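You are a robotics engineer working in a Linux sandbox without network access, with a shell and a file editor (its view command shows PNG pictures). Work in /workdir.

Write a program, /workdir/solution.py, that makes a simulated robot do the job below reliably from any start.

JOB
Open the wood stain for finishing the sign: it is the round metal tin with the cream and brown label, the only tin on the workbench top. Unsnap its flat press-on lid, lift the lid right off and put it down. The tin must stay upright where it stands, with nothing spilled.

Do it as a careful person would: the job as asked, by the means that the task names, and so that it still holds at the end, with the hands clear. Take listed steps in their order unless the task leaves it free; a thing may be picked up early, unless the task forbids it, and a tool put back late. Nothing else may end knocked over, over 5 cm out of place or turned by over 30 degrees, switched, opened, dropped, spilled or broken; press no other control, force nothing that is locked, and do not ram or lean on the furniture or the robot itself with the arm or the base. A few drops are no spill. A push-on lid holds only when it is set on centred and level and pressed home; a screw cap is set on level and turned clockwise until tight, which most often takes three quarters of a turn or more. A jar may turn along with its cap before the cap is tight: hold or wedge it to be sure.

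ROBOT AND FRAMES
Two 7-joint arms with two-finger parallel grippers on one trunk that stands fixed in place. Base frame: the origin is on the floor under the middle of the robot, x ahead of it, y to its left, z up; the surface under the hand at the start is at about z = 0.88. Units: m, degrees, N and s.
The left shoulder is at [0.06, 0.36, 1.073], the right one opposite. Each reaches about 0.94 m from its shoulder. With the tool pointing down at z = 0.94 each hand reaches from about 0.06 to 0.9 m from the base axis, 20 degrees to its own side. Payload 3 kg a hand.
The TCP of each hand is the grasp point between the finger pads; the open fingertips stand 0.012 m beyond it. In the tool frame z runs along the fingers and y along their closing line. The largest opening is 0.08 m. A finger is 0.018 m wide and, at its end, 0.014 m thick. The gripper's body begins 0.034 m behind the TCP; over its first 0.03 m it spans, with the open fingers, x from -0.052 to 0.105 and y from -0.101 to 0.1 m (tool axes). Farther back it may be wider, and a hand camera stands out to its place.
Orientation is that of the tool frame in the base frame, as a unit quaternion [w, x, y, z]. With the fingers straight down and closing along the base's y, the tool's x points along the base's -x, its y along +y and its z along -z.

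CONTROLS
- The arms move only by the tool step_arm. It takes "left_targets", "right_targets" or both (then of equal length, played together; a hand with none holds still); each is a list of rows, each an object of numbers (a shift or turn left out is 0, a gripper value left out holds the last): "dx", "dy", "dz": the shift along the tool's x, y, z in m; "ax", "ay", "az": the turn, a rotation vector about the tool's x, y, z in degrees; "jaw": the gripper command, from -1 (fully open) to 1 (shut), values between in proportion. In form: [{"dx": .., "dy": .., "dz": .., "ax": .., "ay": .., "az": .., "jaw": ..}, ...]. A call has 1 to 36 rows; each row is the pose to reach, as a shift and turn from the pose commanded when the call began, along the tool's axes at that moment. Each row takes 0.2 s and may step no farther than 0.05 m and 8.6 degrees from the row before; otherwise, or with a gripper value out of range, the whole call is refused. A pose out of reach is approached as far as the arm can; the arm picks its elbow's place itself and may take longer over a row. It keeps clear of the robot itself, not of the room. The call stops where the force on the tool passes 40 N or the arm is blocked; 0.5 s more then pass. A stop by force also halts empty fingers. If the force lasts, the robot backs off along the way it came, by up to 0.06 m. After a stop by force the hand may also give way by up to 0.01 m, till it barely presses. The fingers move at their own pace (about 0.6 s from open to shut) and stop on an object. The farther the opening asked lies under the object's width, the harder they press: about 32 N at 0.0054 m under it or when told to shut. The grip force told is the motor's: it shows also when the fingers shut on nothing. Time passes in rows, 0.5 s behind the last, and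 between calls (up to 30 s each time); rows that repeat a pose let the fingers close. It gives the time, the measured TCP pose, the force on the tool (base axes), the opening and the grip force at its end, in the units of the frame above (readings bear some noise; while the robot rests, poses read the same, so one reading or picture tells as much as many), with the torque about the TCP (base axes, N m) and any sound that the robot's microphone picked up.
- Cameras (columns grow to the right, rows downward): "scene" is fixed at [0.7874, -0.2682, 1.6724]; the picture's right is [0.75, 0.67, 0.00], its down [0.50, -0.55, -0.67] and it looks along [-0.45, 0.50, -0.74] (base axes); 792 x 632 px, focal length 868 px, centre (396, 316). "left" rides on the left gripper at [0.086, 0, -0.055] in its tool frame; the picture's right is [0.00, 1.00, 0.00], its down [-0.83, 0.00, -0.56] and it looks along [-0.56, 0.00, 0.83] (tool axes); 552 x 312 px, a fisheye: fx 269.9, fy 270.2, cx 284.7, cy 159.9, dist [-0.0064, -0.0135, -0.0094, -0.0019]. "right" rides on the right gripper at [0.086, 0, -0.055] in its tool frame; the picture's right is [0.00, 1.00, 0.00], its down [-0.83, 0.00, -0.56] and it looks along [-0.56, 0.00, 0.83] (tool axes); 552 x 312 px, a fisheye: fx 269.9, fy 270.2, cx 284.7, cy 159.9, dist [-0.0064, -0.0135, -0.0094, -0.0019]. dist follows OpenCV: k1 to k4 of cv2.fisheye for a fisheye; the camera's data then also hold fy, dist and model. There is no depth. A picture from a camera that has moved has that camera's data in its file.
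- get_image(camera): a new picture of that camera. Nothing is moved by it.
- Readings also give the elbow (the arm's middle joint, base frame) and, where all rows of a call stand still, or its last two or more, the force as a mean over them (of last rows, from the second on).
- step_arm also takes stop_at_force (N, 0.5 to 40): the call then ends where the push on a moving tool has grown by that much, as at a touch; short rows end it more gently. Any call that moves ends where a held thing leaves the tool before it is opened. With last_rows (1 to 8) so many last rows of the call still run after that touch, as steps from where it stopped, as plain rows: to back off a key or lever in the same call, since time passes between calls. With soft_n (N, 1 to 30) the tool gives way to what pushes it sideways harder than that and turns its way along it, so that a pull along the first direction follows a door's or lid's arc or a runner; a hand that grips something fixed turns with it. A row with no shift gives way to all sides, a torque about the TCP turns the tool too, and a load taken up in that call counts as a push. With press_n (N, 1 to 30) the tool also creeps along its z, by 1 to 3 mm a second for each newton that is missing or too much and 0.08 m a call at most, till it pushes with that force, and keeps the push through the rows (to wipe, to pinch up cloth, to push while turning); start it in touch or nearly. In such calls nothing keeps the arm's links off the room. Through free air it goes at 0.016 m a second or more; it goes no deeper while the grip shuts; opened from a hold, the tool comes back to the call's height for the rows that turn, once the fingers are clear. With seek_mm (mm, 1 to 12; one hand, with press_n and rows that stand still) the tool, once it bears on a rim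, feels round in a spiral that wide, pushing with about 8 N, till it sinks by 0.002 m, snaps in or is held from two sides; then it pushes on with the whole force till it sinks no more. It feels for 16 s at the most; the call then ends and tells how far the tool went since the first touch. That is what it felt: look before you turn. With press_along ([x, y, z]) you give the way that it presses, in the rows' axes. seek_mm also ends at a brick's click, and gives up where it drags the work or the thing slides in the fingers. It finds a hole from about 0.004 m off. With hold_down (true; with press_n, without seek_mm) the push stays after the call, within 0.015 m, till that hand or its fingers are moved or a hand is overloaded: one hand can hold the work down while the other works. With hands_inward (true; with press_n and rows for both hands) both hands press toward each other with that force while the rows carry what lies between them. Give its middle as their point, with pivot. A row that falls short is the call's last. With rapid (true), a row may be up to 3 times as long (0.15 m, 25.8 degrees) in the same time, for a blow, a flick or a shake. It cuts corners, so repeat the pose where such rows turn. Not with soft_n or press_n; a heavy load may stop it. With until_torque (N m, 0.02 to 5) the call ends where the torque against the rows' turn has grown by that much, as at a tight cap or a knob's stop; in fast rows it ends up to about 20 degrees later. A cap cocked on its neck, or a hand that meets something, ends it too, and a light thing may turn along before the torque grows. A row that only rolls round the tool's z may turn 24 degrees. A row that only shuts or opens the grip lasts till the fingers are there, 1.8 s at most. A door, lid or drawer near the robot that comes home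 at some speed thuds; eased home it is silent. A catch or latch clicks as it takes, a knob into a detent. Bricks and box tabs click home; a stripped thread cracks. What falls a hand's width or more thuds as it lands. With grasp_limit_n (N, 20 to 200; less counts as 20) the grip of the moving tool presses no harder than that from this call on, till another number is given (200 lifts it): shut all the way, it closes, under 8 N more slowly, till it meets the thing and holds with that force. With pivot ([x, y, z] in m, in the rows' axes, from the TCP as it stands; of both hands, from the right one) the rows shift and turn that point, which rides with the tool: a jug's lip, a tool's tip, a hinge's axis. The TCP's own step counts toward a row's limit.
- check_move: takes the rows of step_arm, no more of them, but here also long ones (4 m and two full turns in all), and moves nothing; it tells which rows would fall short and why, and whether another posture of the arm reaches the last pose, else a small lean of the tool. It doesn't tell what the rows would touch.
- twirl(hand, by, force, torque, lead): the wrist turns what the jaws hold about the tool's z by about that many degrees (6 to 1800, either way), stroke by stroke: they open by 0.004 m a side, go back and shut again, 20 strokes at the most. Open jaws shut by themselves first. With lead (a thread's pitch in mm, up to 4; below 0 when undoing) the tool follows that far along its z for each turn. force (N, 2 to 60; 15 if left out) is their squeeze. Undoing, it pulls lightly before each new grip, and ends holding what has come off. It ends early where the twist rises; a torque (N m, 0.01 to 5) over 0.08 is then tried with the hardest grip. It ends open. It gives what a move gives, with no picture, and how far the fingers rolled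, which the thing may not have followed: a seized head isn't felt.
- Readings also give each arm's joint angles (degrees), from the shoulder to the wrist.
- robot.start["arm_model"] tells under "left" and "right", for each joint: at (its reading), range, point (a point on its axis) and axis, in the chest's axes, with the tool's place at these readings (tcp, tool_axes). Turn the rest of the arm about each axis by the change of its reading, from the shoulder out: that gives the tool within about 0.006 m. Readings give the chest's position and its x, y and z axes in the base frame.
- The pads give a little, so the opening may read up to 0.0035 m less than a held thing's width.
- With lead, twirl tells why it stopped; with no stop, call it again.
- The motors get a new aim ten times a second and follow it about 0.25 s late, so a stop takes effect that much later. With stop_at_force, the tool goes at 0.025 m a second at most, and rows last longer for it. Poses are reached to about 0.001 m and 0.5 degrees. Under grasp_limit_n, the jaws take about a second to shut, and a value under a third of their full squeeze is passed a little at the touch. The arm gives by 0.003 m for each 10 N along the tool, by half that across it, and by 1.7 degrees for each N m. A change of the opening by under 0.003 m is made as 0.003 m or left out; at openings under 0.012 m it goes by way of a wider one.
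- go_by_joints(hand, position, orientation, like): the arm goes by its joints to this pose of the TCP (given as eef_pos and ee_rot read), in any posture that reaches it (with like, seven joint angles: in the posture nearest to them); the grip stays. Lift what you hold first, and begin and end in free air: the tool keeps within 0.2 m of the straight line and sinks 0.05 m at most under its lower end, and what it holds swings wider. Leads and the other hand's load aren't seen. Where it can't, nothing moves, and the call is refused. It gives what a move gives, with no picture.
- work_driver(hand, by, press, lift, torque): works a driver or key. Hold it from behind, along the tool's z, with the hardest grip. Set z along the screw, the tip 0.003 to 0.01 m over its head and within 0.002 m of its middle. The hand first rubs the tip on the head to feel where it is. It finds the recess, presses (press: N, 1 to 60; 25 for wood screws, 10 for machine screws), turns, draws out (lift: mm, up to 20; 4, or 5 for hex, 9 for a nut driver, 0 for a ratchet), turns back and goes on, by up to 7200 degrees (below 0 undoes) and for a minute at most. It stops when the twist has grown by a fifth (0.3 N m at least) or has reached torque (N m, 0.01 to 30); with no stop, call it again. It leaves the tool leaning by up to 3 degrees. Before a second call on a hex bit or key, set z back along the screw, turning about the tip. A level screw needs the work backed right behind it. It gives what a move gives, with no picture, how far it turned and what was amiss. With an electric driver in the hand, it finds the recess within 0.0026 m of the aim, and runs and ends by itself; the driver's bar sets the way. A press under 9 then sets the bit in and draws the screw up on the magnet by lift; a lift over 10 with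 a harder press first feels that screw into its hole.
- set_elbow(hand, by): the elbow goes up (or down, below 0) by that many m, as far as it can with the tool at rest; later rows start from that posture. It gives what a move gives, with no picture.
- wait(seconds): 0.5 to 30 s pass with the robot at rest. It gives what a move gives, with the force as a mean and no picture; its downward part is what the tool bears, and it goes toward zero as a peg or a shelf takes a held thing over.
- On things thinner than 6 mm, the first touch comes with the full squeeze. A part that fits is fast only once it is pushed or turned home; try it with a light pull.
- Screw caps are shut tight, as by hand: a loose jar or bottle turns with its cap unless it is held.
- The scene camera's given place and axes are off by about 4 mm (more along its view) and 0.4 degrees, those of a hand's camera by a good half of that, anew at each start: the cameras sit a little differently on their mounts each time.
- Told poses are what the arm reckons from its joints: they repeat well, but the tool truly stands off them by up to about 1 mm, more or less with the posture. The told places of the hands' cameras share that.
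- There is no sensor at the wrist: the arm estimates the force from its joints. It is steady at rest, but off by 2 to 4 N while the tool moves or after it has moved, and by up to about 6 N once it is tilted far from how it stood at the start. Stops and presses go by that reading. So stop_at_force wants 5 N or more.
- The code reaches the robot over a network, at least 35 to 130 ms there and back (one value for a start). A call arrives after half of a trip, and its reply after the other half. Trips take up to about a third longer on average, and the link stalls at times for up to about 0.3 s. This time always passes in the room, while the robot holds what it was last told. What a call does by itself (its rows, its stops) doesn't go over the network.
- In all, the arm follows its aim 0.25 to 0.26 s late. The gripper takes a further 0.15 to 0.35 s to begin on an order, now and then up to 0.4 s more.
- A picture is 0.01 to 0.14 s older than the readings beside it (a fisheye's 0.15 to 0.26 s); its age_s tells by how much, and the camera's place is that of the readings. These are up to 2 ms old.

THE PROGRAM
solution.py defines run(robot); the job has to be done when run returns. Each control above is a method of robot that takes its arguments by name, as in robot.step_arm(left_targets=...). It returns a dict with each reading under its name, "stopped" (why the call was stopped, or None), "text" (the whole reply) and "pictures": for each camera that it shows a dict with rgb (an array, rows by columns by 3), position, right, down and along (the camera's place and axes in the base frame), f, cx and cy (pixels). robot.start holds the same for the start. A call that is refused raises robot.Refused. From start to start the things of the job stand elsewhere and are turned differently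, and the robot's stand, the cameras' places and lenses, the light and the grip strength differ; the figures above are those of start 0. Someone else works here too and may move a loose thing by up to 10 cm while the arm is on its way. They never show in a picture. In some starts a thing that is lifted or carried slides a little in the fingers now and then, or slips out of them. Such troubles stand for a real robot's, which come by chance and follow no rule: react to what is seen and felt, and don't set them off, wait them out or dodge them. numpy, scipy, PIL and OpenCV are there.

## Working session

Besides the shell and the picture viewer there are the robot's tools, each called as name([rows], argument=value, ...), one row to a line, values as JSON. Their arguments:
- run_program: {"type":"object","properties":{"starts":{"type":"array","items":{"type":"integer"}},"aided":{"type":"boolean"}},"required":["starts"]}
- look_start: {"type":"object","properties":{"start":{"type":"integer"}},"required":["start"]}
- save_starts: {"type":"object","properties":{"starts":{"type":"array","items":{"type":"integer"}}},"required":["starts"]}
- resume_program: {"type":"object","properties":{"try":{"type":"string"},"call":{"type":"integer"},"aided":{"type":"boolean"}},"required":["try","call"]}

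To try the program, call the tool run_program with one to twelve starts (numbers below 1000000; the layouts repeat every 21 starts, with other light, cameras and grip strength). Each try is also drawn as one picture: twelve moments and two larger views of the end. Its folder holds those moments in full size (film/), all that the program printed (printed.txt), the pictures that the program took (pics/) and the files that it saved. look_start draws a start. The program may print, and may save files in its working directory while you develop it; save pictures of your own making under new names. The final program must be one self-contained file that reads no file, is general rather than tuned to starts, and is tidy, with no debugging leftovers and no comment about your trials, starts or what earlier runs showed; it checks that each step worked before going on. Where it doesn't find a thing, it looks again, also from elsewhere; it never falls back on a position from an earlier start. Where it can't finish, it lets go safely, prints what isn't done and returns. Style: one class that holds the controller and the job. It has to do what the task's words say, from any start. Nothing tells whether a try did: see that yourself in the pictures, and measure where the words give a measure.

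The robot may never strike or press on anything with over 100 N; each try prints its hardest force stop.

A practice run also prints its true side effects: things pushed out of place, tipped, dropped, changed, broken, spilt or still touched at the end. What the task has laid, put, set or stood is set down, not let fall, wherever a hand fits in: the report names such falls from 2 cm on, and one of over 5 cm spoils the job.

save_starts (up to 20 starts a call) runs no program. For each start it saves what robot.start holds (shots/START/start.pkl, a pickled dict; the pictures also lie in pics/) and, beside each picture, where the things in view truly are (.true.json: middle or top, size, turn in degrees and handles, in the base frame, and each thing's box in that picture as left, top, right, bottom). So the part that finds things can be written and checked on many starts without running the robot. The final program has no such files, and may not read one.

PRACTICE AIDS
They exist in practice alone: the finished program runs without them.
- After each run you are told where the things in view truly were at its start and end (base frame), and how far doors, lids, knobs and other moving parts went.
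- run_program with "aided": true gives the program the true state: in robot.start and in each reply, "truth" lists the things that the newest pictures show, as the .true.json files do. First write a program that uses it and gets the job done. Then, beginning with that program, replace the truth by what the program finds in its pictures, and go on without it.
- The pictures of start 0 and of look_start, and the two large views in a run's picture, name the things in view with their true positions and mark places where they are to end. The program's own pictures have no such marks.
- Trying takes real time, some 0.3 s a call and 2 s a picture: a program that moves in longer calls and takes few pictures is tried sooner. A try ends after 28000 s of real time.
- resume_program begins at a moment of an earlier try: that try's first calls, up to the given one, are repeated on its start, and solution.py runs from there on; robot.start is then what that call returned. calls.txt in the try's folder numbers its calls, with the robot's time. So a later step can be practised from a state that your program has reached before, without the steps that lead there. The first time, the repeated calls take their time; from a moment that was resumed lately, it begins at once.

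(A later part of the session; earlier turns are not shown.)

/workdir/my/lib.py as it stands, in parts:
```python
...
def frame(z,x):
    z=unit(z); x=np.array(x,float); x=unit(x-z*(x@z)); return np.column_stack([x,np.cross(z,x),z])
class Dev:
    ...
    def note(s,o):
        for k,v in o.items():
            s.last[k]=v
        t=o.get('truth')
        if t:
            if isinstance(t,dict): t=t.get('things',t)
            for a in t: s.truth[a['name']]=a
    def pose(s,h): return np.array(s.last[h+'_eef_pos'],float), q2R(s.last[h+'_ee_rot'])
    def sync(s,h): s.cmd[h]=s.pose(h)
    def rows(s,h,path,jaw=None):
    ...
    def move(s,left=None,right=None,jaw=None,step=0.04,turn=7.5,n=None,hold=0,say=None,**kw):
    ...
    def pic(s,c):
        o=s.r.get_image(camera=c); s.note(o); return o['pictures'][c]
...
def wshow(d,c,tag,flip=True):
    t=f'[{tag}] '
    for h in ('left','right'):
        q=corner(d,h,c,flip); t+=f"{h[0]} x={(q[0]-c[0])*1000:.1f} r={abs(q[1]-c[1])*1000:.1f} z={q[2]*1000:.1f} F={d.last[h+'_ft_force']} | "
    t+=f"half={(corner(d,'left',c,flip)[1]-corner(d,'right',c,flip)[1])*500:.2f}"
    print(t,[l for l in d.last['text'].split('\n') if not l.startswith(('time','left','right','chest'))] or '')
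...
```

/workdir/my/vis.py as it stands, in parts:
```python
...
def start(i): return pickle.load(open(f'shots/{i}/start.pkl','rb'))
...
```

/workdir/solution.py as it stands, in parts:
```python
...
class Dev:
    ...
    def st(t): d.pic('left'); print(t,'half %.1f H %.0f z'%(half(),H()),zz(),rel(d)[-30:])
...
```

View /workdir/my/a.png

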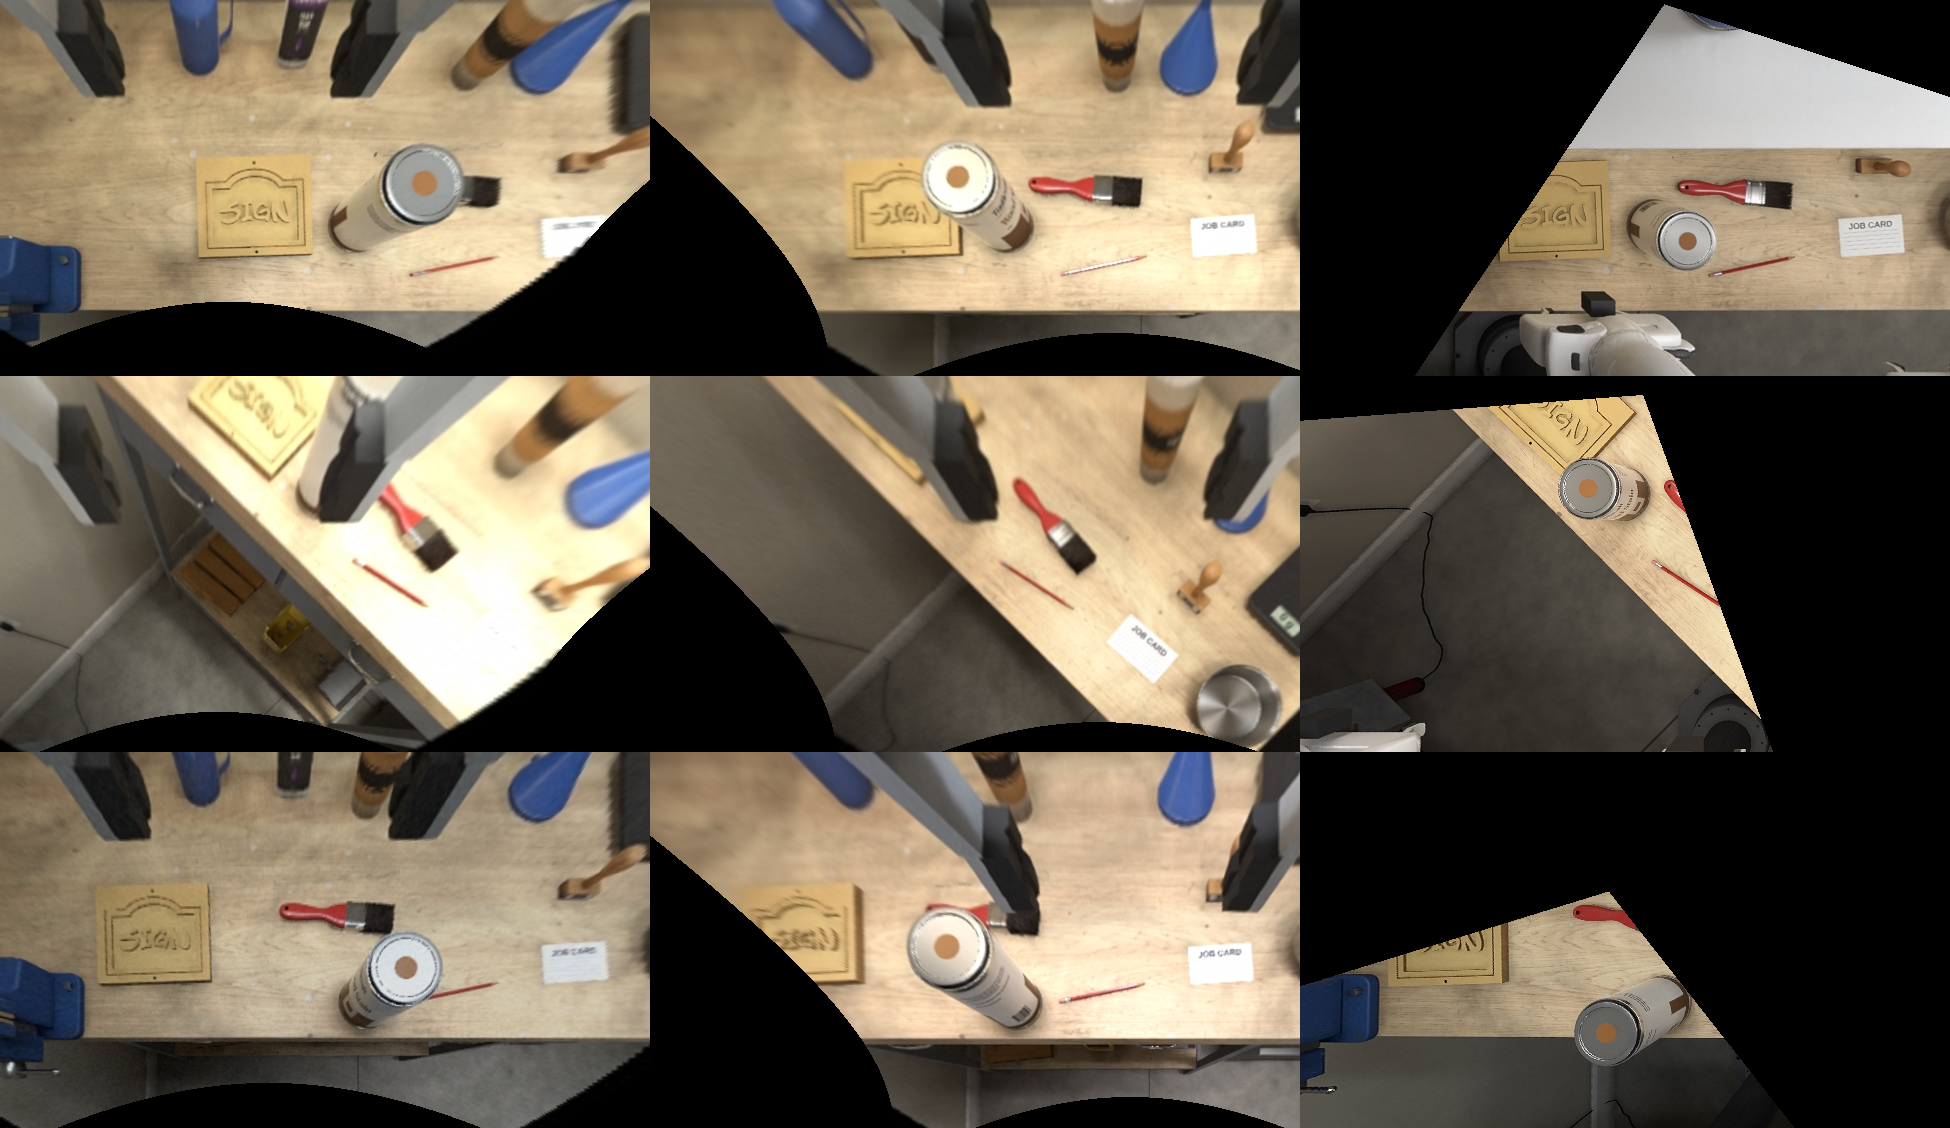

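```bash
cd /workdir && cat >> my/lib.py <<'EOF'
def pairpose(h,x,y,z,dist,P,s=0.0,axis=0.0,toe=0.0):
    sg=1 if h=='left' else -1
    a=np.radians(P); b=np.radians(axis); bb=b+sg*np.radians(toe)
    u0=sg*np.array([-np.sin(b),np.cos(b),0]); u=sg*np.array([-np.sin(bb),np.cos(bb),0])
    zt=-u*np.cos(a)+np.array([0,0,-np.sin(a)]); up=-u*np.sin(a)+np.array([0,0,np.cos(a)])
    pt=np.array([x,y,z])+u0*dist
    return pt+(s-0.012)*zt-0.0085*up, frame(zt,-up)
class Pair:
    def __init__(s,d,**st): s.d=d; s.st=dict(s=0.0,axis=0.0,toe=0.0,**st)
    def goto(s,jaw=None,**k):
        s.st.update(k); return s.d.move(left=pairpose('left',**s.st),right=pairpose('right',**s.st),jaw=jaw)
    def go(s,n=1,hold=1,kw={},**k):
        d=s.d; a=dict(s.st); s.st.update(k); b=s.st
        ts=list(np.arange(1,n+1)/n)+[1.0]*hold
        for i in range(0,len(ts),36):
            paths={h:[pairpose(h,**{q:a[q]+(b[q]-a[q])*t for q in a}) for t in ts[i:i+36]] for h in ('left','right')}
            o=d.r.step_arm(**{h+'_targets':d.rows(h,paths[h]) for h in paths},**kw); d.note(o)
            for h in paths:
                if o['stopped']: d.sync(h)
                else: d.cmd[h]=paths[h][-1]
            if o['stopped']: print('STOP',o['stopped'][:60]); break
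        return o
    def meas(s):
        b=np.radians(s.st['axis']); u=np.array([-np.sin(b),np.cos(b),0]); d=s.d
        q=[d.pose(h)[0]+d.pose(h)[1]@[-0.0085,0,0.012-s.st['s']] for h in ('left','right')]
        return (q[0]-q[1])@u/2,(np.array(d.last['left_ft_force'])-d.last['right_ft_force'])@u/2,q
    def say(s,t,pic=True):
        if pic: s.d.pic('left')
        h,H,q=s.meas(); l=s.d.truth['lid']; m=(q[0]+q[1])/2
        print(t,'half %.1f H %.0f dz %.1f lid'%(h*1000,H,(q[0]-q[1])[2]*1000),np.round((l['centre']-m)*1000),'tilt',l['tilt'],'z',l['centre'][2])
EOF
cat > my/e18.py <<'EOF'
def run(robot):
    d=Dev(robot)
    c=np.array(d.truth['lid']['centre'])
    p=Pair(d,x=c[0],y=c[1],z=1.12,dist=0.13,P=58)
    p.goto(jaw=1); p.goto(dist=0.07,z=1.02); d.pic('left')
    c=np.array(d.truth['lid']['centre'])
    p.go(x=c[0],y=c[1],dist=0.057,z=0.9983,n=3,hold=2)
    p.go(dist=0.0495,n=6); p.go(z=0.996,n=2); p.go(dist=0.047,z=0.9963,n=2)
    for r in np.arange(0.046,0.0345,-0.002):
        o=p.go(dist=r,z=0.997)
        if o['stopped'] or 'pop' in o['text']: break
    if 'pop' not in o['text']: print('NOPOP'); return
    p.go(dist=0.038,z=0.999,n=2); p.go(z=1.05,n=10); p.say('up')
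    S=0.0158; a=np.radians(58)
    p.st.update(s=S,dist=0.038+S*np.cos(a),z=1.05+S*np.sin(a))
    p.go(P=66,n=6); p.say('66'); p.go(P=75,n=6); p.say('75')
    x,y,ax={0.541:(0.56,0.30,-20),0.65:(0.56,0.33,-45)}.get(c[0],(0.57,-0.33,30))
    p.go(x=x,y=y,axis=ax,n=36); p.say('over')
    p.go(z=0.88+0.002+S*np.sin(np.radians(75))+0.0044,n=20); p.say('down')
    p.go(dist=0.052,n=3); p.say('slack')
    for r in (0.054,0.056,0.058): p.go(dist=r,n=4); p.say(r)
    p.go(dist=0.063,n=3); p.go(z=1.05,n=6); p.say('end')
EOF
cat my/lib.py my/e18.py > solution.py
```

```text
(no output)
```

run_program(starts=[3,15], aided=true)

```text
start 3: the program ran to its end; ended at 46 s after 32 calls; force stops 0; side effects: none; picture: runs/020_start3/film.png
truly, at the start (base frame, m): wood stain tin middle [0.65, -0.057, 0.938], turned 0.0 degrees; double-sided sign middle [0.683, 0.145, 0.886], turned -88.0 degrees; lid middle [0.65, -0.057, 0.999], turned 0.0 degrees; pencil middle [0.57, -0.25, 0.884], turned -78.0 degrees; paint brush middle [0.72, -0.217, 0.888], turned -95.0 degrees; index card middle [0.63, -0.49, 0.881], turned -86.0 degrees; stirring rod middle [0.8, -0.217, 0.883], turned -85.0 degrees; rubber stamp middle [0.77, -0.49, 0.919], turned -90.0 degrees; vice jaw middle [0.485, 0.57, 0.95], slid to -0.0 (shut 0.0, open 0.08)
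truly, at the end (base frame, m): wood stain tin middle [0.65, -0.057, 0.938], turned 0.0 degrees; lid middle [0.562, 0.333, 0.882], turned -47.0 degrees; vice jaw middle [0.485, 0.57, 0.95], slid to -0.0 (shut 0.0, open 0.08); double-sided sign middle [0.683, 0.145, 0.886], turned -88.0 degrees; vice screw bar middle [0.41, 0.57, 0.926], turned to -0.0 degrees (shut 0.0, open 200.0); left workbench drawer middle [0.667, 0.279, 0.759], slid to 0.0 (shut 0.0, open 0.385); oil can middle [0.98, 0.28, 0.973], turned -80.0 degrees
truly, parts that move: vice jaw slides from 0 (shut) to 80 (open) mm: -0 at the start, -0 to -0 on the way, -0 at the end; vice screw bar turns from 0 (shut) to 200 (open) degrees: -0 at the start, -0 to -0 on the way, -0 at the end; left workbench drawer slides from 0 (shut) to 385 (open) mm: 0 at the start, 0 to 0 on the way, 0 at the end
up half 44.8 H 14 dz -1.9 lid [-2. -2. 13.] tilt 5 z 1.064
66 half 52.8 H 13 dz -2.4 lid [-3. -2. -1.] tilt 6 z 1.063
75 half 52.4 H 12 dz -2.7 lid [-3. -1. -1.] tilt 7 z 1.063
over half 52.3 H 21 dz 0.7 lid [-2.  1. -0.] tilt 5 z 1.064
down half 52.6 H 20 dz 3.8 lid [-3.  1. -0.] tilt 4 z 0.902
slack half 52.7 H 3 dz -0.1 lid [-2.  1.  0.] tilt 5 z 0.902
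0.054 half 53.8 H -0 dz -0.4 lid [  2.   3. -20.] tilt 0 z 0.882
0.056 half 55.9 H -0 dz -0.2 lid [  2.   3. -20.] tilt 0 z 0.882
0.058 half 57.8 H 0 dz -0.6 lid [  2.   3. -20.] tilt 0 z 0.882
end half 62.8 H -1 dz 0.5 lid [   2.    3. -169.] tilt 0 z 0.882

start 15: the program ran to its end; ended at 46 s after 32 calls; force stops 0; side effects: none; picture: runs/020_start15/film.png
truly, at the start (base frame, m): wood stain tin middle [0.606, 0.077, 0.938], turned 72.0 degrees; lid middle [0.606, 0.077, 0.999], turned 72.0 degrees; pencil middle [0.57, -0.25, 0.884], turned -78.0 degrees; paint brush middle [0.72, -0.076, 0.888], turned -95.0 degrees; stirring rod middle [0.8, -0.076, 0.883], turned -85.0 degrees; double-sided sign middle [0.683, 0.286, 0.886], turned -88.0 degrees; vice jaw middle [0.485, 0.57, 0.95], slid to -0.0 (shut 0.0, open 0.08); paper cup middle [0.95, -0.136, 0.936], turned 0.0 degrees; vice screw bar middle [0.41, 0.57, 0.926], turned to -0.0 degrees (shut 0.0, open 200.0); rubber stamp middle [0.77, -0.49, 0.919], turned -90.0 degrees; index card middle [0.63, -0.49, 0.881], turned -86.0 degrees
truly, at the end (base frame, m): wood stain tin middle [0.606, 0.076, 0.938], turned 76.0 degrees; pencil middle [0.57, -0.25, 0.884], turned -78.0 degrees; lid middle [0.569, -0.331, 0.887], turned 108.0 degrees; index card middle [0.63, -0.49, 0.881], turned -86.0 degrees; rubber stamp middle [0.77, -0.49, 0.919], turned -90.0 degrees; paint brush middle [0.72, -0.076, 0.888], turned -95.0 degrees; steel parts dish middle [0.66, -0.69, 0.901], turned 0.0 degrees; stirring rod middle [0.8, -0.076, 0.883], turned -85.0 degrees; funnel middle [0.98, -0.42, 0.942], turned 0.0 degrees; paper cup middle [0.95, -0.136, 0.936], turned 0.0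 degrees
truly, parts that move: vice jaw slides from 0 (shut) to 80 (open) mm: -0 at the start, -0 to -0 on the way, -0 at the end; vice screw bar turns from 0 (shut) to 200 (open) degrees: -0 at the start, -0 to -0 on the way, -0 at the end; kitchen scale tare button slides from 0 (shut) to 2 (open) mm: -0 at the start, -0 to -0 on the way, -0 at the end
up half 43.5 H 11 dz -1.0 lid [-2. -1. 15.] tilt 2 z 1.065
66 half 51.8 H 11 dz -0.4 lid [-2. -0.  1.] tilt 2 z 1.065
75 half 51.6 H 11 dz -0.6 lid [-1. -0.  2.] tilt 2 z 1.065
over half 51.4 H 18 dz -3.8 lid [-2. -1.  2.] tilt 4 z 1.065
down half 51.4 H 16 dz -4.3 lid [-1. -1.  2.] tilt 4 z 0.904
slack half 51.7 H 1 dz 0.1 lid [-1. -1.  2.] tilt 2 z 0.903
0.054 half 53.8 H -0 dz 0.2 lid [-1. -1. -5.] tilt 3 z 0.896
0.056 half 55.6 H -0 dz 0.2 lid [ -1.  -1. -13.] tilt 6 z 0.888
0.058 half 57.8 H -1 dz 0.7 lid [ -1.  -1. -14.] tilt 6 z 0.887
end half 63.3 H -0 dz 0.0 lid [  -1.   -1. -164.] tilt 6 z 0.887
```

```bash
cd /workdir && cat > my/e19.py <<'EOF'
def run(robot):
    d=Dev(robot)
    c=np.array(d.truth['lid']['centre'])
    p=Pair(d,x=0.75,y=c[1],z=1.12,dist=0.1,P=58)
    p.goto(jaw=1)
    for P in (52,58):
      for toe in (0,4,6,8,10,12,14):
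        st=dict(p.st,x=c[0],z=0.997,dist=0.045,P=P,toe=toe)
        o=robot.check_move(**{h+'_targets':d.rows(h,[pairpose(h,**st)]) for h in ('left','right')})
        print(P,toe,o['text'][:330].replace('\n',' / '))
    print({k:v for k,v in o.items() if k!='text'})
    print(robot.start['arm_model']['left'])
EOF
cat my/lib.py my/e19.py > solution.py
```

```text
(no output)
```

run_program(starts=[17], aided=true)

```text
start 17: the program ran to its end; ended at 5 s after 15 calls; force stops 0; side effects: none; picture: runs/021_start17/film.png
truly, at the start (base frame, m): wood stain tin middle [0.866, 0.011, 0.938], turned -45.0 degrees; index card middle [0.559, -0.332, 0.881], turned -131.0 degrees; rubber stamp middle [0.658, -0.431, 0.919], turned -135.0 degrees; pencil middle [0.686, -0.12, 0.884], turned -123.0 degrees; steel parts dish middle [0.439, -0.495, 0.901], turned -45.0 degrees; paint brush middle [0.803, -0.152, 0.888], turned -140.0 degrees; lid middle [0.866, 0.011, 0.999], turned -45.0 degrees; right workbench drawer middle [0.663, -0.28, 0.759], slid to 0.0 (shut 0.0, open 0.385)
truly, at the end (base frame, m): wood stain tin middle [0.866, 0.011, 0.938], turned -45.0 degrees; lid middle [0.866, 0.011, 0.999], turned -45.0 degrees; paint brush middle [0.803, -0.152, 0.888], turned -140.0 degrees; pencil middle [0.686, -0.12, 0.884], turned -123.0 degrees; stirring rod middle [0.859, -0.208, 0.883], turned -130.0 degrees; paper cup middle [0.923, -0.357, 0.936], turned -45.0 degrees; double-sided sign middle [1.032, 0.13, 0.886], turned -133.0 degrees; index card middle [0.559, -0.332, 0.881], turned -131.0 degrees; rubber stamp middle [0.658, -0.431, 0.919], turned -135.0 degrees; right workbench drawer middle [0.663, -0.28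, 0.759], slid to 0.0 (shut 0.0, open 0.385)
truly, parts that move: right workbench drawer slides from 0 (shut) to 385 (open) mm: 0 at the start, 0 to 0 on the way, 0 at the end
: 'row 1 (row 1: the arm is stretched; short by 0.005 m and 0.0 degrees; no clear posture reaches the last pose from here; it does with the tool turned by [-6.0, -25.0, -16.0] degrees about the base axes)', 'truth': [{'name': 'wood stain tin', 'centre': [0.866, 0.011, 0.938], 'size': [0.106, 0.106, 0.117], 'yaw': -45.0, 'tilt': 0, 'foot_top_z': [0.88, 0.997]}, {'name': 'lid', 'centre': [0.866, 0.011, 0.999], 'size': [0.105, 0.105, 0.004], 'yaw': -45.0, 'tilt': 0, 'foot_top_z': [0.998, 1.001]}, {'name': 'paint brush', 'centre': [0.803, -0.152, 0.888], 'size': [0.22, 0.051, 0.017], 'yaw': -140.0, 'tilt': 0, 'foot_top_z': [0.88, 0.897], 'handles': [[0.852, -0.11, 0.888]]}, {'name': 'pencil', 'centre': [0.686, -0.12, 0.884], 'size': [0.172, 0.008, 0.008], 'yaw': -123.0, 'tilt': 0, 'foot_top_z': [0.88, 0.888]}, {'name': 'stirring rod', 'centre': [0.859, -0.208, 0.883], 'size': [0.25, 0.007, 0.007], 'yaw': -130.0, 'tilt': 0, 'foot_top_z': [0.88, 0.887]}, {'name': 'paper cup', 'centre': [0.923, -0.357, 0.936], 'size': [0.09, 0.088, 0.112], 'yaw': -45.0, 'tilt': 0, 'foot_top_z': [0.88, 0.992]}, {'name': 'double-sided sign', 'centre': [1.032, 0.13, 0.886], 'size': [0.221, 0.192, 0.012], 'yaw': -133.0, 'tilt': 0, 'foot_top_z': [0.88, 0.892]}, {'name': 'index card', 'centre': [0.559, -0.332, 0.881], 'size': [0.127, 0.076, 0.002], 'yaw': -131.0, 'tilt': 0, 'foot_top_z': [0.88, 0.882]}, {'name': 'rubber stamp', 'centre': [0.658, -0.431, 0.919], 'size': [0.062, 0.032, 0.078], 'yaw': -135.0, 'tilt': 0, 'foot_top_z': [0.88, 0.958], 'handles': [[0.658, -0.431, 0.941]]}, {'name': 'right workbench drawer', 'centre':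 [0.663, -0.28, 0.759], 'handles': [[0.542, -0.159, 0.778]], 'moves': 'slides', 'axis': [-0.71, 0.71, 0.0], 'now': 0.0, 'shut_open': [0.0, 0.385]}], 'pictures': {}}
{'at': [8.09, -14.98, 8.62, 123.93, 2.35, 70.9, 15.65], 'range': [[-164.0, 164.0], [-99.0, 99.0], [-164.0, 164.0], [6.0, 174.0], [-164.0, 164.0], [-33.0, 179.0], [-209.0, 119.0]], 'point': [[0.06, 0.36, 0.0], [0.06, 0.36, 0.0], [-0.0209, 0.3715, 0.3053], [0.0554, 0.3482, 0.3263], [0.4299, 0.2397, 0.2786], [0.4299, 0.2397, 0.2786], [0.5146, 0.216, 0.1716]], 'axis': [[0.0, 0.0, -1.0], [0.1407, 0.99, 0.0], [0.2559, -0.0364, -0.966], [0.2825, 0.9585, 0.0388], [-0.9099, 0.255, 0.3272], [0.2698, 0.9629, 0.0], [-0.0001, 0.0001, 1.0]], 'slides': [False, False, False, False, False, False, False], 'tcp': [0.5146, 0.2159, 0.0716], 'tool_axes': [[-1.0, 0.0, -0.0001], [0.0, 1.0, -0.0001], [0.0001, -0.0001, -1.0]]}
```

```bash
cd /workdir && head -14 runs/021_start17/printed.txt | cut -c1-300; sed -n 15p runs/021_start17/printed.txt | cut -c1-500
```

```text
52 0 left hand would fall short: row 1 (row 1: the arm is stretched; short by 0.034 m and 1.0 degrees; no clear posture reaches the last pose from here; it does with the tool turned by [0.0, -24.0, 18.0] degrees about the base axes) / right hand would fall short: row 1 (row 1: the arm is stretched; 
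52 4 left hand would fall short: row 1 (row 1: the arm is stretched; short by 0.019 m and 1.0 degrees; no clear posture reaches the last pose from here; it does with the tool turned by [2.0, -24.0, 18.0] degrees about the base axes) / right hand would fall short: row 1 (row 1: the arm is stretched; 
52 6 left hand would fall short: row 1 (row 1: the arm is stretched; short by 0.012 m and 1.0 degrees; no clear posture reaches the last pose from here; it does with the tool turned by [2.0, -24.0, 18.0] degrees about the base axes) / right hand would fall short: row 1 (row 1: the arm is stretched; 
52 8 right hand would fall short: row 1 (row 1: the arm is stretched; short by 0.012 m and 1.0 degrees; no clear posture reaches the last pose from here; it does with the tool turned by [-3.0, -23.0, -18.0] degrees about the base axes)
52 10 every row is in reach
52 12 every row is in reach
52 14 every row is in reach
58 0 left hand would fall short: row 1 (row 1: the arm is stretched; short by 0.042 m and 0.0 degrees; no clear posture reaches the last pose from here; it does with the tool turned by [0.0, -25.0, 16.0] degrees about the base axes) / right hand would fall short: row 1 (row 1: the arm is stretched; 
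58 4 left hand would fall short: row 1 (row 1: the arm is stretched; short by 0.03 m and 1.0 degrees; no clear posture reaches the last pose from here; it does with the tool turned by [2.0, -25.0, 16.0] degrees about the base axes) / right hand would fall short: row 1 (row 1: the arm is stretched; s
58 6 left hand would fall short: row 1 (row 1: the arm is stretched; short by 0.023 m and 1.0 degrees; no clear posture reaches the last pose from here; it does with the tool turned by [3.0, -25.0, 16.0] degrees about the base axes) / right hand would fall short: row 1 (row 1: the arm is stretched; 
58 8 left hand would fall short: row 1 (row 1: the arm is stretched; short by 0.017 m and 1.0 degrees; no clear posture reaches the last pose from here; it does with the tool turned by [4.0, -25.0, 16.0] degrees about the base axes) / right hand would fall short: row 1 (row 1: the arm is stretched; 
58 10 left hand would fall short: row 1 (row 1: the arm is stretched; short by 0.01 m and 1.0 degrees; no clear posture reaches the last pose from here; it does with the tool turned by [4.0, -25.0, 16.0] degrees about the base axes) / right hand would fall short: row 1 (row 1: the arm is stretched; 
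58 12 right hand would fall short: row 1 (row 1: the arm is stretched; short by 0.012 m and 1.0 degrees; no clear posture reaches the last pose from here; it does with the tool turned by [-5.0, -25.0, -16.0] degrees about the base axes)
58 14 right hand would fall short: row 1 (row 1: the arm is stretched; short by 0.005 m and 0.0 degrees; no clear posture reaches the last pose from here; it does with the tool turned by [-6.0, -25.0, -16.0] degrees about the base axes)
{'stopped': None, 'right hand would fall short': 'row 1 (row 1: the arm is stretched; short by 0.005 m and 0.0 degrees; no clear posture reaches the last pose from here; it does with the tool turned by [-6.0, -25.0, -16.0] degrees about the base axes)', 'truth': [{'name': 'wood stain tin', 'centre': [0.866, 0.011, 0.938], 'size': [0.106, 0.106, 0.117], 'yaw': -45.0, 'tilt': 0, 'foot_top_z': [0.88, 0.997]}, {'name': 'lid', 'centre': [0.866, 0.011, 0.999], 'size': [0.105, 0.105, 0.004], 'yaw': -45
```

```bash
cd /workdir && cat > my/e20.py <<'EOF'
def run(robot):
    d=Dev(robot)
    c=np.array(d.truth['lid']['centre'])
    P=55; TOE=12; DX=-0.052*np.sin(np.radians(TOE)); K=-0.052*(1-np.cos(np.radians(TOE)))
    p=Pair(d,x=c[0]-0.05,y=c[1],z=1.12,dist=0.13,P=P); p.st['toe']=TOE
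    p.goto(jaw=1); p.goto(dist=0.07,z=1.02,x=c[0]+DX); d.pic('left')
    c=np.array(d.truth['lid']['centre'])
    p.go(x=c[0]+DX,y=c[1],dist=0.057+K,z=0.9983,n=3,hold=2); wshow(d,c,'free')
    p.go(dist=0.0495+K,n=6); p.go(z=0.996,n=2); p.go(dist=0.047+K,z=0.9963,n=2); wshow(d,c,'seat')
    for r in np.arange(0.046,0.0345,-0.002):
        o=p.go(dist=r+K,z=0.997)
        if o['stopped'] or 'pop' in o['text']: break
    wshow(d,c,f'{r:.3f}')
    if 'pop' not in o['text']: print('NOPOP'); return
    p.say('pop')
    p.go(dist=0.036+K,z=0.999,n=2); p.say('sq'); p.go(z=1.05,n=10); p.say('up')
    S=0.0158; a=np.radians(P)
    p.st.update(s=S,dist=p.st['dist']+S*np.cos(a),z=1.05+S*np.sin(a))
    p.go(x=c[0]-0.08,toe=0,n=12); p.say('straight')
EOF
cat my/lib.py my/e20.py > solution.py
```

```text
(no output)
```

run_program(starts=[17,0,4], aided=true)

```text
start 17: the program ran to its end; ended at 17 s after 13 calls; force stops 0; side effects: stain tin is still touched; stain tin/cap is still touched; picture: runs/022_start17/film.png
truly, at the start (base frame, m): wood stain tin middle [0.866, 0.011, 0.938], turned -45.0 degrees; index card middle [0.559, -0.332, 0.881], turned -131.0 degrees; rubber stamp middle [0.658, -0.431, 0.919], turned -135.0 degrees; pencil middle [0.686, -0.12, 0.884], turned -123.0 degrees; steel parts dish middle [0.439, -0.495, 0.901], turned -45.0 degrees; paint brush middle [0.803, -0.152, 0.888], turned -140.0 degrees; lid middle [0.866, 0.011, 0.999], turned -45.0 degrees; right workbench drawer middle [0.663, -0.28, 0.759], slid to 0.0 (shut 0.0, open 0.385)
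truly, at the end (base frame, m): wood stain tin middle [0.885, 0.011, 0.938], turned -45.0 degrees; lid middle [0.885, 0.011, 0.999], turned -45.0 degrees; paint brush middle [0.803, -0.152, 0.888], turned -140.0 degrees; stirring rod middle [0.859, -0.208, 0.883], turned -130.0 degrees; pencil middle [0.686, -0.12, 0.884], turned -123.0 degrees; double-sided sign middle [1.032, 0.13, 0.886], turned -133.0 degrees; glue bottle middle [1.202, -0.183, 0.967], turned -135.0 degrees; index card middle [0.559, -0.332, 0.881], turned -131.0 degrees; rubber stamp middle [0.658, -0.431, 0.919], turned -135.0 degrees
truly, parts that move: right workbench drawer slides from 0 (shut) to 385 (open) mm: 0 at the start, 0 to 0 on the way, 0 at the end; left workbench drawer slides from 0 (shut) to 385 (open) mm: 0 at the start, 0 to 0 on the way, 0 at the end
[free] l x=-10.2 r=56.1 z=997.9 F=[0.7, 0.3, 0.4] | r x=-11.2 r=56.0 z=998.4 F=[1.6, 0.1, 2.5] | half=56.06 
[seat] l x=-9.3 r=50.4 z=998.0 F=[-1.5, 7.9, 0.5] | r x=-10.4 r=50.7 z=996.2 F=[-0.2, -6.9, 1.8] | half=50.53 
[0.036] l x=-7.4 r=45.7 z=998.3 F=[-0.9, 18.4, -2.4] | r x=-7.2 r=45.7 z=996.6 F=[1.2, -17.3, -0.4] | half=45.74 
NOPOP

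start 0: the program ran to its end; ended at 16 s after 13 calls; force stops 0; side effects: stain tin is still touched; stain tin/cap is still touched; picture: runs/022_start0/film.png
truly, at the start (base frame, m): wood stain tin middle [0.541, 0.048, 0.938], turned -9.0 degrees; lid middle [0.541, 0.048, 0.999], turned -9.0 degrees; pencil middle [0.57, -0.15, 0.884], turned -78.0 degrees; index card middle [0.63, -0.39, 0.881], turned -86.0 degrees; double-sided sign middle [0.683, 0.401, 0.886], turned -88.0 degrees; rubber stamp middle [0.77, -0.39, 0.919], turned -90.0 degrees; paint brush middle [0.72, 0.039, 0.888], turned -95.0 degrees
truly, at the end (base frame, m): wood stain tin middle [0.56, 0.048, 0.938], turned 1.0 degrees; lid middle [0.56, 0.048, 0.999], turned 1.0 degrees; pencil middle [0.57, -0.15, 0.884], turned -78.0 degrees; paint brush middle [0.72, 0.039, 0.888], turned -95.0 degrees; stirring rod middle [0.8, 0.039, 0.883], turned -85.0 degrees; double-sided sign middle [0.683, 0.401, 0.886], turned -88.0 degrees; paper cup middle [0.95, -0.021, 0.936], turned 0.0 degrees
[free] l x=-10.4 r=56.2 z=998.7 F=[-0.3, 1.9, 1.6] | r x=-11.3 r=56.1 z=997.6 F=[0.4, 1.3, 1.7] | half=56.15 
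[seat] l x=-10.8 r=47.4 z=997.5 F=[-3.6, 6.9, 3.7] | r x=-10.9 r=48.2 z=997.3 F=[0.3, -5.0, 2.0] | half=47.76 
[0.036] l x=-8.9 r=44.7 z=997.5 F=[-3.6, 25.3, 1.4] | r x=-7.9 r=45.9 z=997.5 F=[0.4, -23.2, -0.5] | half=45.30 
NOPOP

start 4: the program ran to its end; ended at 16 s after 13 calls; force stops 0; side effects: stain tin is still touched; stain tin/cap is still touched; picture: runs/022_start4/film.png
truly, at the start (base frame, m): wood stain tin middle [0.599, -0.029, 0.938], turned -36.0 degrees; lid middle [0.599, -0.029, 0.999], turned -36.0 degrees; pencil middle [0.57, -0.2, 0.884], turned -78.0 degrees; index card middle [0.63, -0.44, 0.881], turned -86.0 degrees; double-sided sign middle [0.761, 0.222, 0.886], turned -88.0 degrees; rubber stamp middle [0.77, -0.44, 0.919], turned -90.0 degrees; paint brush middle [0.798, -0.14, 0.888], turned -95.0 degrees; right workbench drawer middle [0.667, -0.329, 0.759], slid to 0.0 (shut 0.0, open 0.385); stirring rod middle [0.878, -0.14, 0.883], turned -85.0 degrees; glue bottle middle [0.98, 0.12, 0.967], turned -90.0 degrees; steel parts dish middle [0.66, -0.64, 0.901], turned 0.0 degrees; funnel middle [0.98, -0.37, 0.942], turned 0.0 degrees
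truly, at the end (base frame, m): wood stain tin middle [0.619, -0.029, 0.938], turned -45.0 degrees; lid middle [0.619, -0.029, 0.999], turned -45.0 degrees; pencil middle [0.57, -0.2, 0.884], turned -78.0 degrees; paint brush middle [0.798, -0.14, 0.888], turned -95.0 degrees; double-sided sign middle [0.761, 0.222, 0.886], turned -88.0 degrees; stirring rod middle [0.878, -0.14, 0.883], turned -85.0 degrees; right workbench drawer middle [0.667, -0.329, 0.759], slid to 0.0 (shut 0.0, open 0.385); glue bottle middle [0.98, 0.12, 0.967], turned -90.0 degrees
truly, parts that move: right workbench drawer slides from 0 (shut) to 385 (open) mm: 0 at the start, 0 to 0 on the way, 0 at the end
[free] l x=-11.4 r=56.0 z=998.6 F=[-0.8, 0.5, 1.6] | r x=-10.6 r=56.2 z=997.5 F=[-0.5, 0.4, 1.7] | half=56.07 
[seat] l x=-10.1 r=48.5 z=997.8 F=[-2.1, 5.6, 1.8] | r x=-10.8 r=48.0 z=996.9 F=[-4.2, -6.6, 3.5] | half=48.22 
[0.036] l x=-6.9 r=46.2 z=997.7 F=[-3.5, 22.8, 1.8] | r x=-7.3 r=46.0 z=997.0 F=[-2.4, -23.4, -1.4] | half=46.06 
NOPOP
```

```bash
cd /workdir && cat > my/e21.py <<'EOF'
def run(robot):
    d=Dev(robot)
    c=np.array(d.truth['lid']['centre'])
    P=58; TOE=13; PHI=np.radians(TOE+5); GAP=2*0.052*np.sin(PHI); r0=0.052*np.cos(PHI)
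    DX=-r0*np.sin(np.radians(TOE)); K=r0*np.cos(np.radians(TOE))-0.052
    p=Pair(d,x=c[0]-0.05,y=c[1],z=1.12,dist=0.13,P=P); p.st['toe']=TOE
    p.goto(jaw=1-GAP/0.04); p.goto(dist=0.07,z=1.02,x=c[0]+DX); d.pic('left')
    c=np.array(d.truth['lid']['centre'])
    p.go(x=c[0]+DX,y=c[1],dist=0.057+K,z=0.9983,n=3,hold=2); wshow(d,c,'free')
    p.go(dist=0.0495+K,n=6); p.go(z=0.996,n=2); p.go(dist=0.047+K,z=0.9963,n=2); wshow(d,c,'seat')
    for r in np.arange(0.046,0.0345,-0.002):
        o=p.go(dist=r+K,z=0.997)
        if o['stopped'] or 'pop' in o['text']: break
    wshow(d,c,f'{r:.3f}')
    if 'pop' not in o['text']: print('NOPOP'); return
    p.say('pop')
    p.go(dist=0.043+K,z=1.002,n=2); p.say('sq'); p.go(z=1.03,n=10); p.say('up')
EOF
cat my/lib.py my/e21.py > solution.py
```

```text
(no output)
```

run_program(starts=[17,0,4], aided=true)

```text
start 17: the program ran to its end; ended at 21 s after 17 calls; force stops 0; side effects: stain tin/cap is still touched; picture: runs/023_start17/film.png
truly, at the start (base frame, m): wood stain tin middle [0.866, 0.011, 0.938], turned -45.0 degrees; index card middle [0.559, -0.332, 0.881], turned -131.0 degrees; rubber stamp middle [0.658, -0.431, 0.919], turned -135.0 degrees; pencil middle [0.686, -0.12, 0.884], turned -123.0 degrees; steel parts dish middle [0.439, -0.495, 0.901], turned -45.0 degrees; paint brush middle [0.803, -0.152, 0.888], turned -140.0 degrees; lid middle [0.866, 0.011, 0.999], turned -45.0 degrees; right workbench drawer middle [0.663, -0.28, 0.759], slid to 0.0 (shut 0.0, open 0.385)
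truly, at the end (base frame, m): wood stain tin middle [0.87, 0.011, 0.938], turned -45.0 degrees; lid middle [0.865, 0.017, 1.042], turned -44.0 degrees; paint brush middle [0.803, -0.152, 0.888], turned -140.0 degrees; stirring rod middle [0.859, -0.208, 0.883], turned -130.0 degrees; pencil middle [0.686, -0.12, 0.884], turned -123.0 degrees; double-sided sign middle [1.032, 0.13, 0.886], turned -133.0 degrees; paper cup middle [0.923, -0.357, 0.936], turned -45.0 degrees; glue bottle middle [1.202, -0.183, 0.967], turned -135.0 degrees; index card middle [0.559, -0.332, 0.881], turned -131.0 degrees
truly, parts that move: right workbench drawer slides from 0 (shut) to 385 (open) mm: 0 at the start, 0 to 0 on the way, 0 at the end; left workbench drawer slides from 0 (shut) to 385 (open) mm: 0 at the start, 0 to 0 on the way, 0 at the end
[free] l x=-11.2 r=54.0 z=998.7 F=[0.2, 1.5, -0.7] | r x=-11.4 r=53.4 z=998.3 F=[1.0, 1.1, 1.4] | half=53.67 
[seat] l x=-10.2 r=47.4 z=998.1 F=[-0.4, 7.9, 0.7] | r x=-10.2 r=47.6 z=996.1 F=[-0.6, -6.8, 1.1] | half=47.50 
[0.038] l x=-8.9 r=39.8 z=1002.7 F=[-1.4, 10.6, 4.3] | r x=-9.2 r=39.2 z=1002.2 F=[-0.2, -6.8, 6.4] | half=39.53 ['heard: pop']
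pop half 39.5 H 9 dz 0.5 lid [11.  6. 14.] tilt 6 z 1.016
sq half 39.7 H 1 dz 1.0 lid [10.  5. 13.] tilt 7 z 1.016
up half 40.0 H 1 dz 0.1 lid [11.  6. 12.] tilt 7 z 1.042

start 0: the program ran to its end; ended at 17 s after 15 calls; force stops 0; side effects: none; picture: runs/023_start0/film.png
truly, at the start (base frame, m): wood stain tin middle [0.541, 0.048, 0.938], turned -9.0 degrees; lid middle [0.541, 0.048, 0.999], turned -9.0 degrees; pencil middle [0.57, -0.15, 0.884], turned -78.0 degrees; index card middle [0.63, -0.39, 0.881], turned -86.0 degrees; double-sided sign middle [0.683, 0.401, 0.886], turned -88.0 degrees; rubber stamp middle [0.77, -0.39, 0.919], turned -90.0 degrees; paint brush middle [0.72, 0.039, 0.888], turned -95.0 degrees
truly, at the end (base frame, m): wood stain tin middle [0.545, 0.048, 0.938], turned -10.0 degrees; lid middle [0.572, 0.047, 0.999], turned -19.0 degrees; pencil middle [0.57, -0.15, 0.884], turned -78.0 degrees; paint brush middle [0.72, 0.039, 0.888], turned -95.0 degrees; stirring rod middle [0.8, 0.039, 0.883], turned -85.0 degrees; double-sided sign middle [0.683, 0.401, 0.886], turned -88.0 degrees; paper cup middle [0.95, -0.021, 0.936], turned 0.0 degrees
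[free] l x=-11.3 r=52.7 z=998.3 F=[-0.9, 2.0, 1.4] | r x=-11.1 r=53.6 z=997.8 F=[1.8, 1.5, 0.6] | half=53.13 
[seat] l x=-10.7 r=47.2 z=997.6 F=[-2.9, 11.8, 3.9] | r x=-10.5 r=47.5 z=997.4 F=[0.1, -9.8, 2.7] | half=47.36 
[0.042] l x=-10.0 r=42.1 z=1000.4 F=[-2.4, 12.5, 6.5] | r x=-10.2 r=42.0 z=1000.7 F=[-1.2, -11.3, 4.6] | half=42.07 ['heard: pop']
pop half 42.1 H 12 dz -0.4 lid [14.  1. 11.] tilt 1 z 1.012
sq half 39.2 H 3 dz 0.2 lid [24.  6. 13.] tilt 14 z 1.016
up half 39.3 H -0 dz -0.1 lid [ 42.  -1. -31.] tilt 0 z 0.999

start 4: the program ran to its end; ended at 18 s after 16 calls; force stops 0; side effects: stain tin/cap is still touched; picture: runs/023_start4/film.png
truly, at the start (base frame, m): wood stain tin middle [0.599, -0.029, 0.938], turned -36.0 degrees; lid middle [0.599, -0.029, 0.999], turned -36.0 degrees; pencil middle [0.57, -0.2, 0.884], turned -78.0 degrees; index card middle [0.63, -0.44, 0.881], turned -86.0 degrees; double-sided sign middle [0.761, 0.222, 0.886], turned -88.0 degrees; rubber stamp middle [0.77, -0.44, 0.919], turned -90.0 degrees; paint brush middle [0.798, -0.14, 0.888], turned -95.0 degrees; right workbench drawer middle [0.667, -0.329, 0.759], slid to 0.0 (shut 0.0, open 0.385); stirring rod middle [0.878, -0.14, 0.883], turned -85.0 degrees; glue bottle middle [0.98, 0.12, 0.967], turned -90.0 degrees; steel parts dish middle [0.66, -0.64, 0.901], turned 0.0 degrees; funnel middle [0.98, -0.37, 0.942], turned 0.0 degrees
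truly, at the end (base frame, m): wood stain tin middle [0.604, -0.029, 0.938], turned -35.0 degrees; lid middle [0.624, -0.033, 1.036], turned -18.0 degrees; pencil middle [0.57, -0.2, 0.884], turned -78.0 degrees; paint brush middle [0.798, -0.14, 0.888], turned -95.0 degrees; double-sided sign middle [0.761, 0.222, 0.886], turned -88.0 degrees; stirring rod middle [0.878, -0.14, 0.883], turned -85.0 degrees; right workbench drawer middle [0.667, -0.329, 0.759], slid to 0.0 (shut 0.0, open 0.385); index card middle [0.63, -0.44, 0.881], turned -86.0 degrees; glue bottle middle [0.98, 0.12, 0.967], turned -90.0 degrees; rubber stamp middle [0.77, -0.44, 0.919], turned -90.0 degrees
truly, parts that move: right workbench drawer slides from 0 (shut) to 385 (open) mm: 0 at the start, 0 to 0 on the way, 0 at the end
[free] l x=-11.5 r=53.6 z=998.7 F=[0.0, -0.2, 1.5] | r x=-10.8 r=52.7 z=997.9 F=[-1.4, -0.5, 1.7] | half=53.14 
[seat] l x=-10.2 r=48.0 z=997.8 F=[-1.5, 11.2, 1.6] | r x=-9.9 r=48.0 z=996.8 F=[-2.1, -10.2, 2.7] | half=48.02 
[0.040] l x=-9.5 r=41.3 z=1001.5 F=[-2.6, 11.6, 8.3] | r x=-9.1 r=40.6 z=1001.2 F=[-0.7, -9.7, 6.4] | half=40.98 ['heard: pop']
pop half 41.0 H 11 dz 0.3 lid [16. -5. 12.] tilt 10 z 1.013
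sq half 40.3 H 4 dz -0.4 lid [35. -4.  6.] tilt 13 z 1.009
up half 40.5 H 3 dz -0.3 lid [36. -4.  6.] tilt 13 z 1.036
```

```bash
cd /workdir && cat > my/e22.py <<'EOF'
def run(robot):
    d=Dev(robot)
    c=np.array(d.truth['lid']['centre'])
    P=58; TOE=13; PHI=np.radians(TOE+14); GAP=2*0.052*np.sin(PHI); r0=0.052*np.cos(PHI)
    DX=-r0*np.sin(np.radians(TOE)); K=r0*np.cos(np.radians(TOE))-0.052
    p=Pair(d,x=c[0]-0.05,y=c[1],z=1.12,dist=0.13,P=P); p.st['toe']=TOE
    p.goto(jaw=1-GAP/0.04); p.goto(dist=0.07,z=1.02,x=c[0]+DX); d.pic('left')
    c=np.array(d.truth['lid']['centre'])
    p.go(x=c[0]+DX,y=c[1],dist=0.057+K,z=0.9983,n=3,hold=2)
    p.go(dist=0.0495+K,n=6); p.go(z=0.996,n=2); p.go(dist=0.047+K,z=0.9963,n=2)
    for r in np.arange(0.046,0.0345,-0.002):
        o=p.go(dist=r+K,z=0.997)
        if o['stopped'] or 'pop' in o['text']: break
    wshow(d,c,f'{r:.3f}')
    if 'pop' not in o['text']: print('NOPOP'); return
    p.say('pop')
    S=0.012; a=np.radians(P); dist=0.052+K-S*np.cos(a)
    p.go(dist=dist,z=1.002,n=2); p.say('sq'); p.go(z=1.03,n=6); p.say('up')
    p.st.update(s=S,dist=p.st['dist']+S*np.cos(a),z=1.03+S*np.sin(a))
    p.go(x=c[0]-0.06,toe=0,dist=r0,n=8); p.say('straight')
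    p.go(P=66,x=c[0]-0.08,n=5); p.say('66')
    p.go(dist=r0-0.002,n=2); p.say('66 sq')
    p.go(P=74,x=c[0]-0.1,n=5); p.say('74')
    p.go(dist=r0-0.005,n=2); p.say('74 sq')
    d.note(robot.wait(seconds=3)); p.say('wait')
EOF
cat my/lib.py my/e22.py > solution.py
```

```text
(no output)
```

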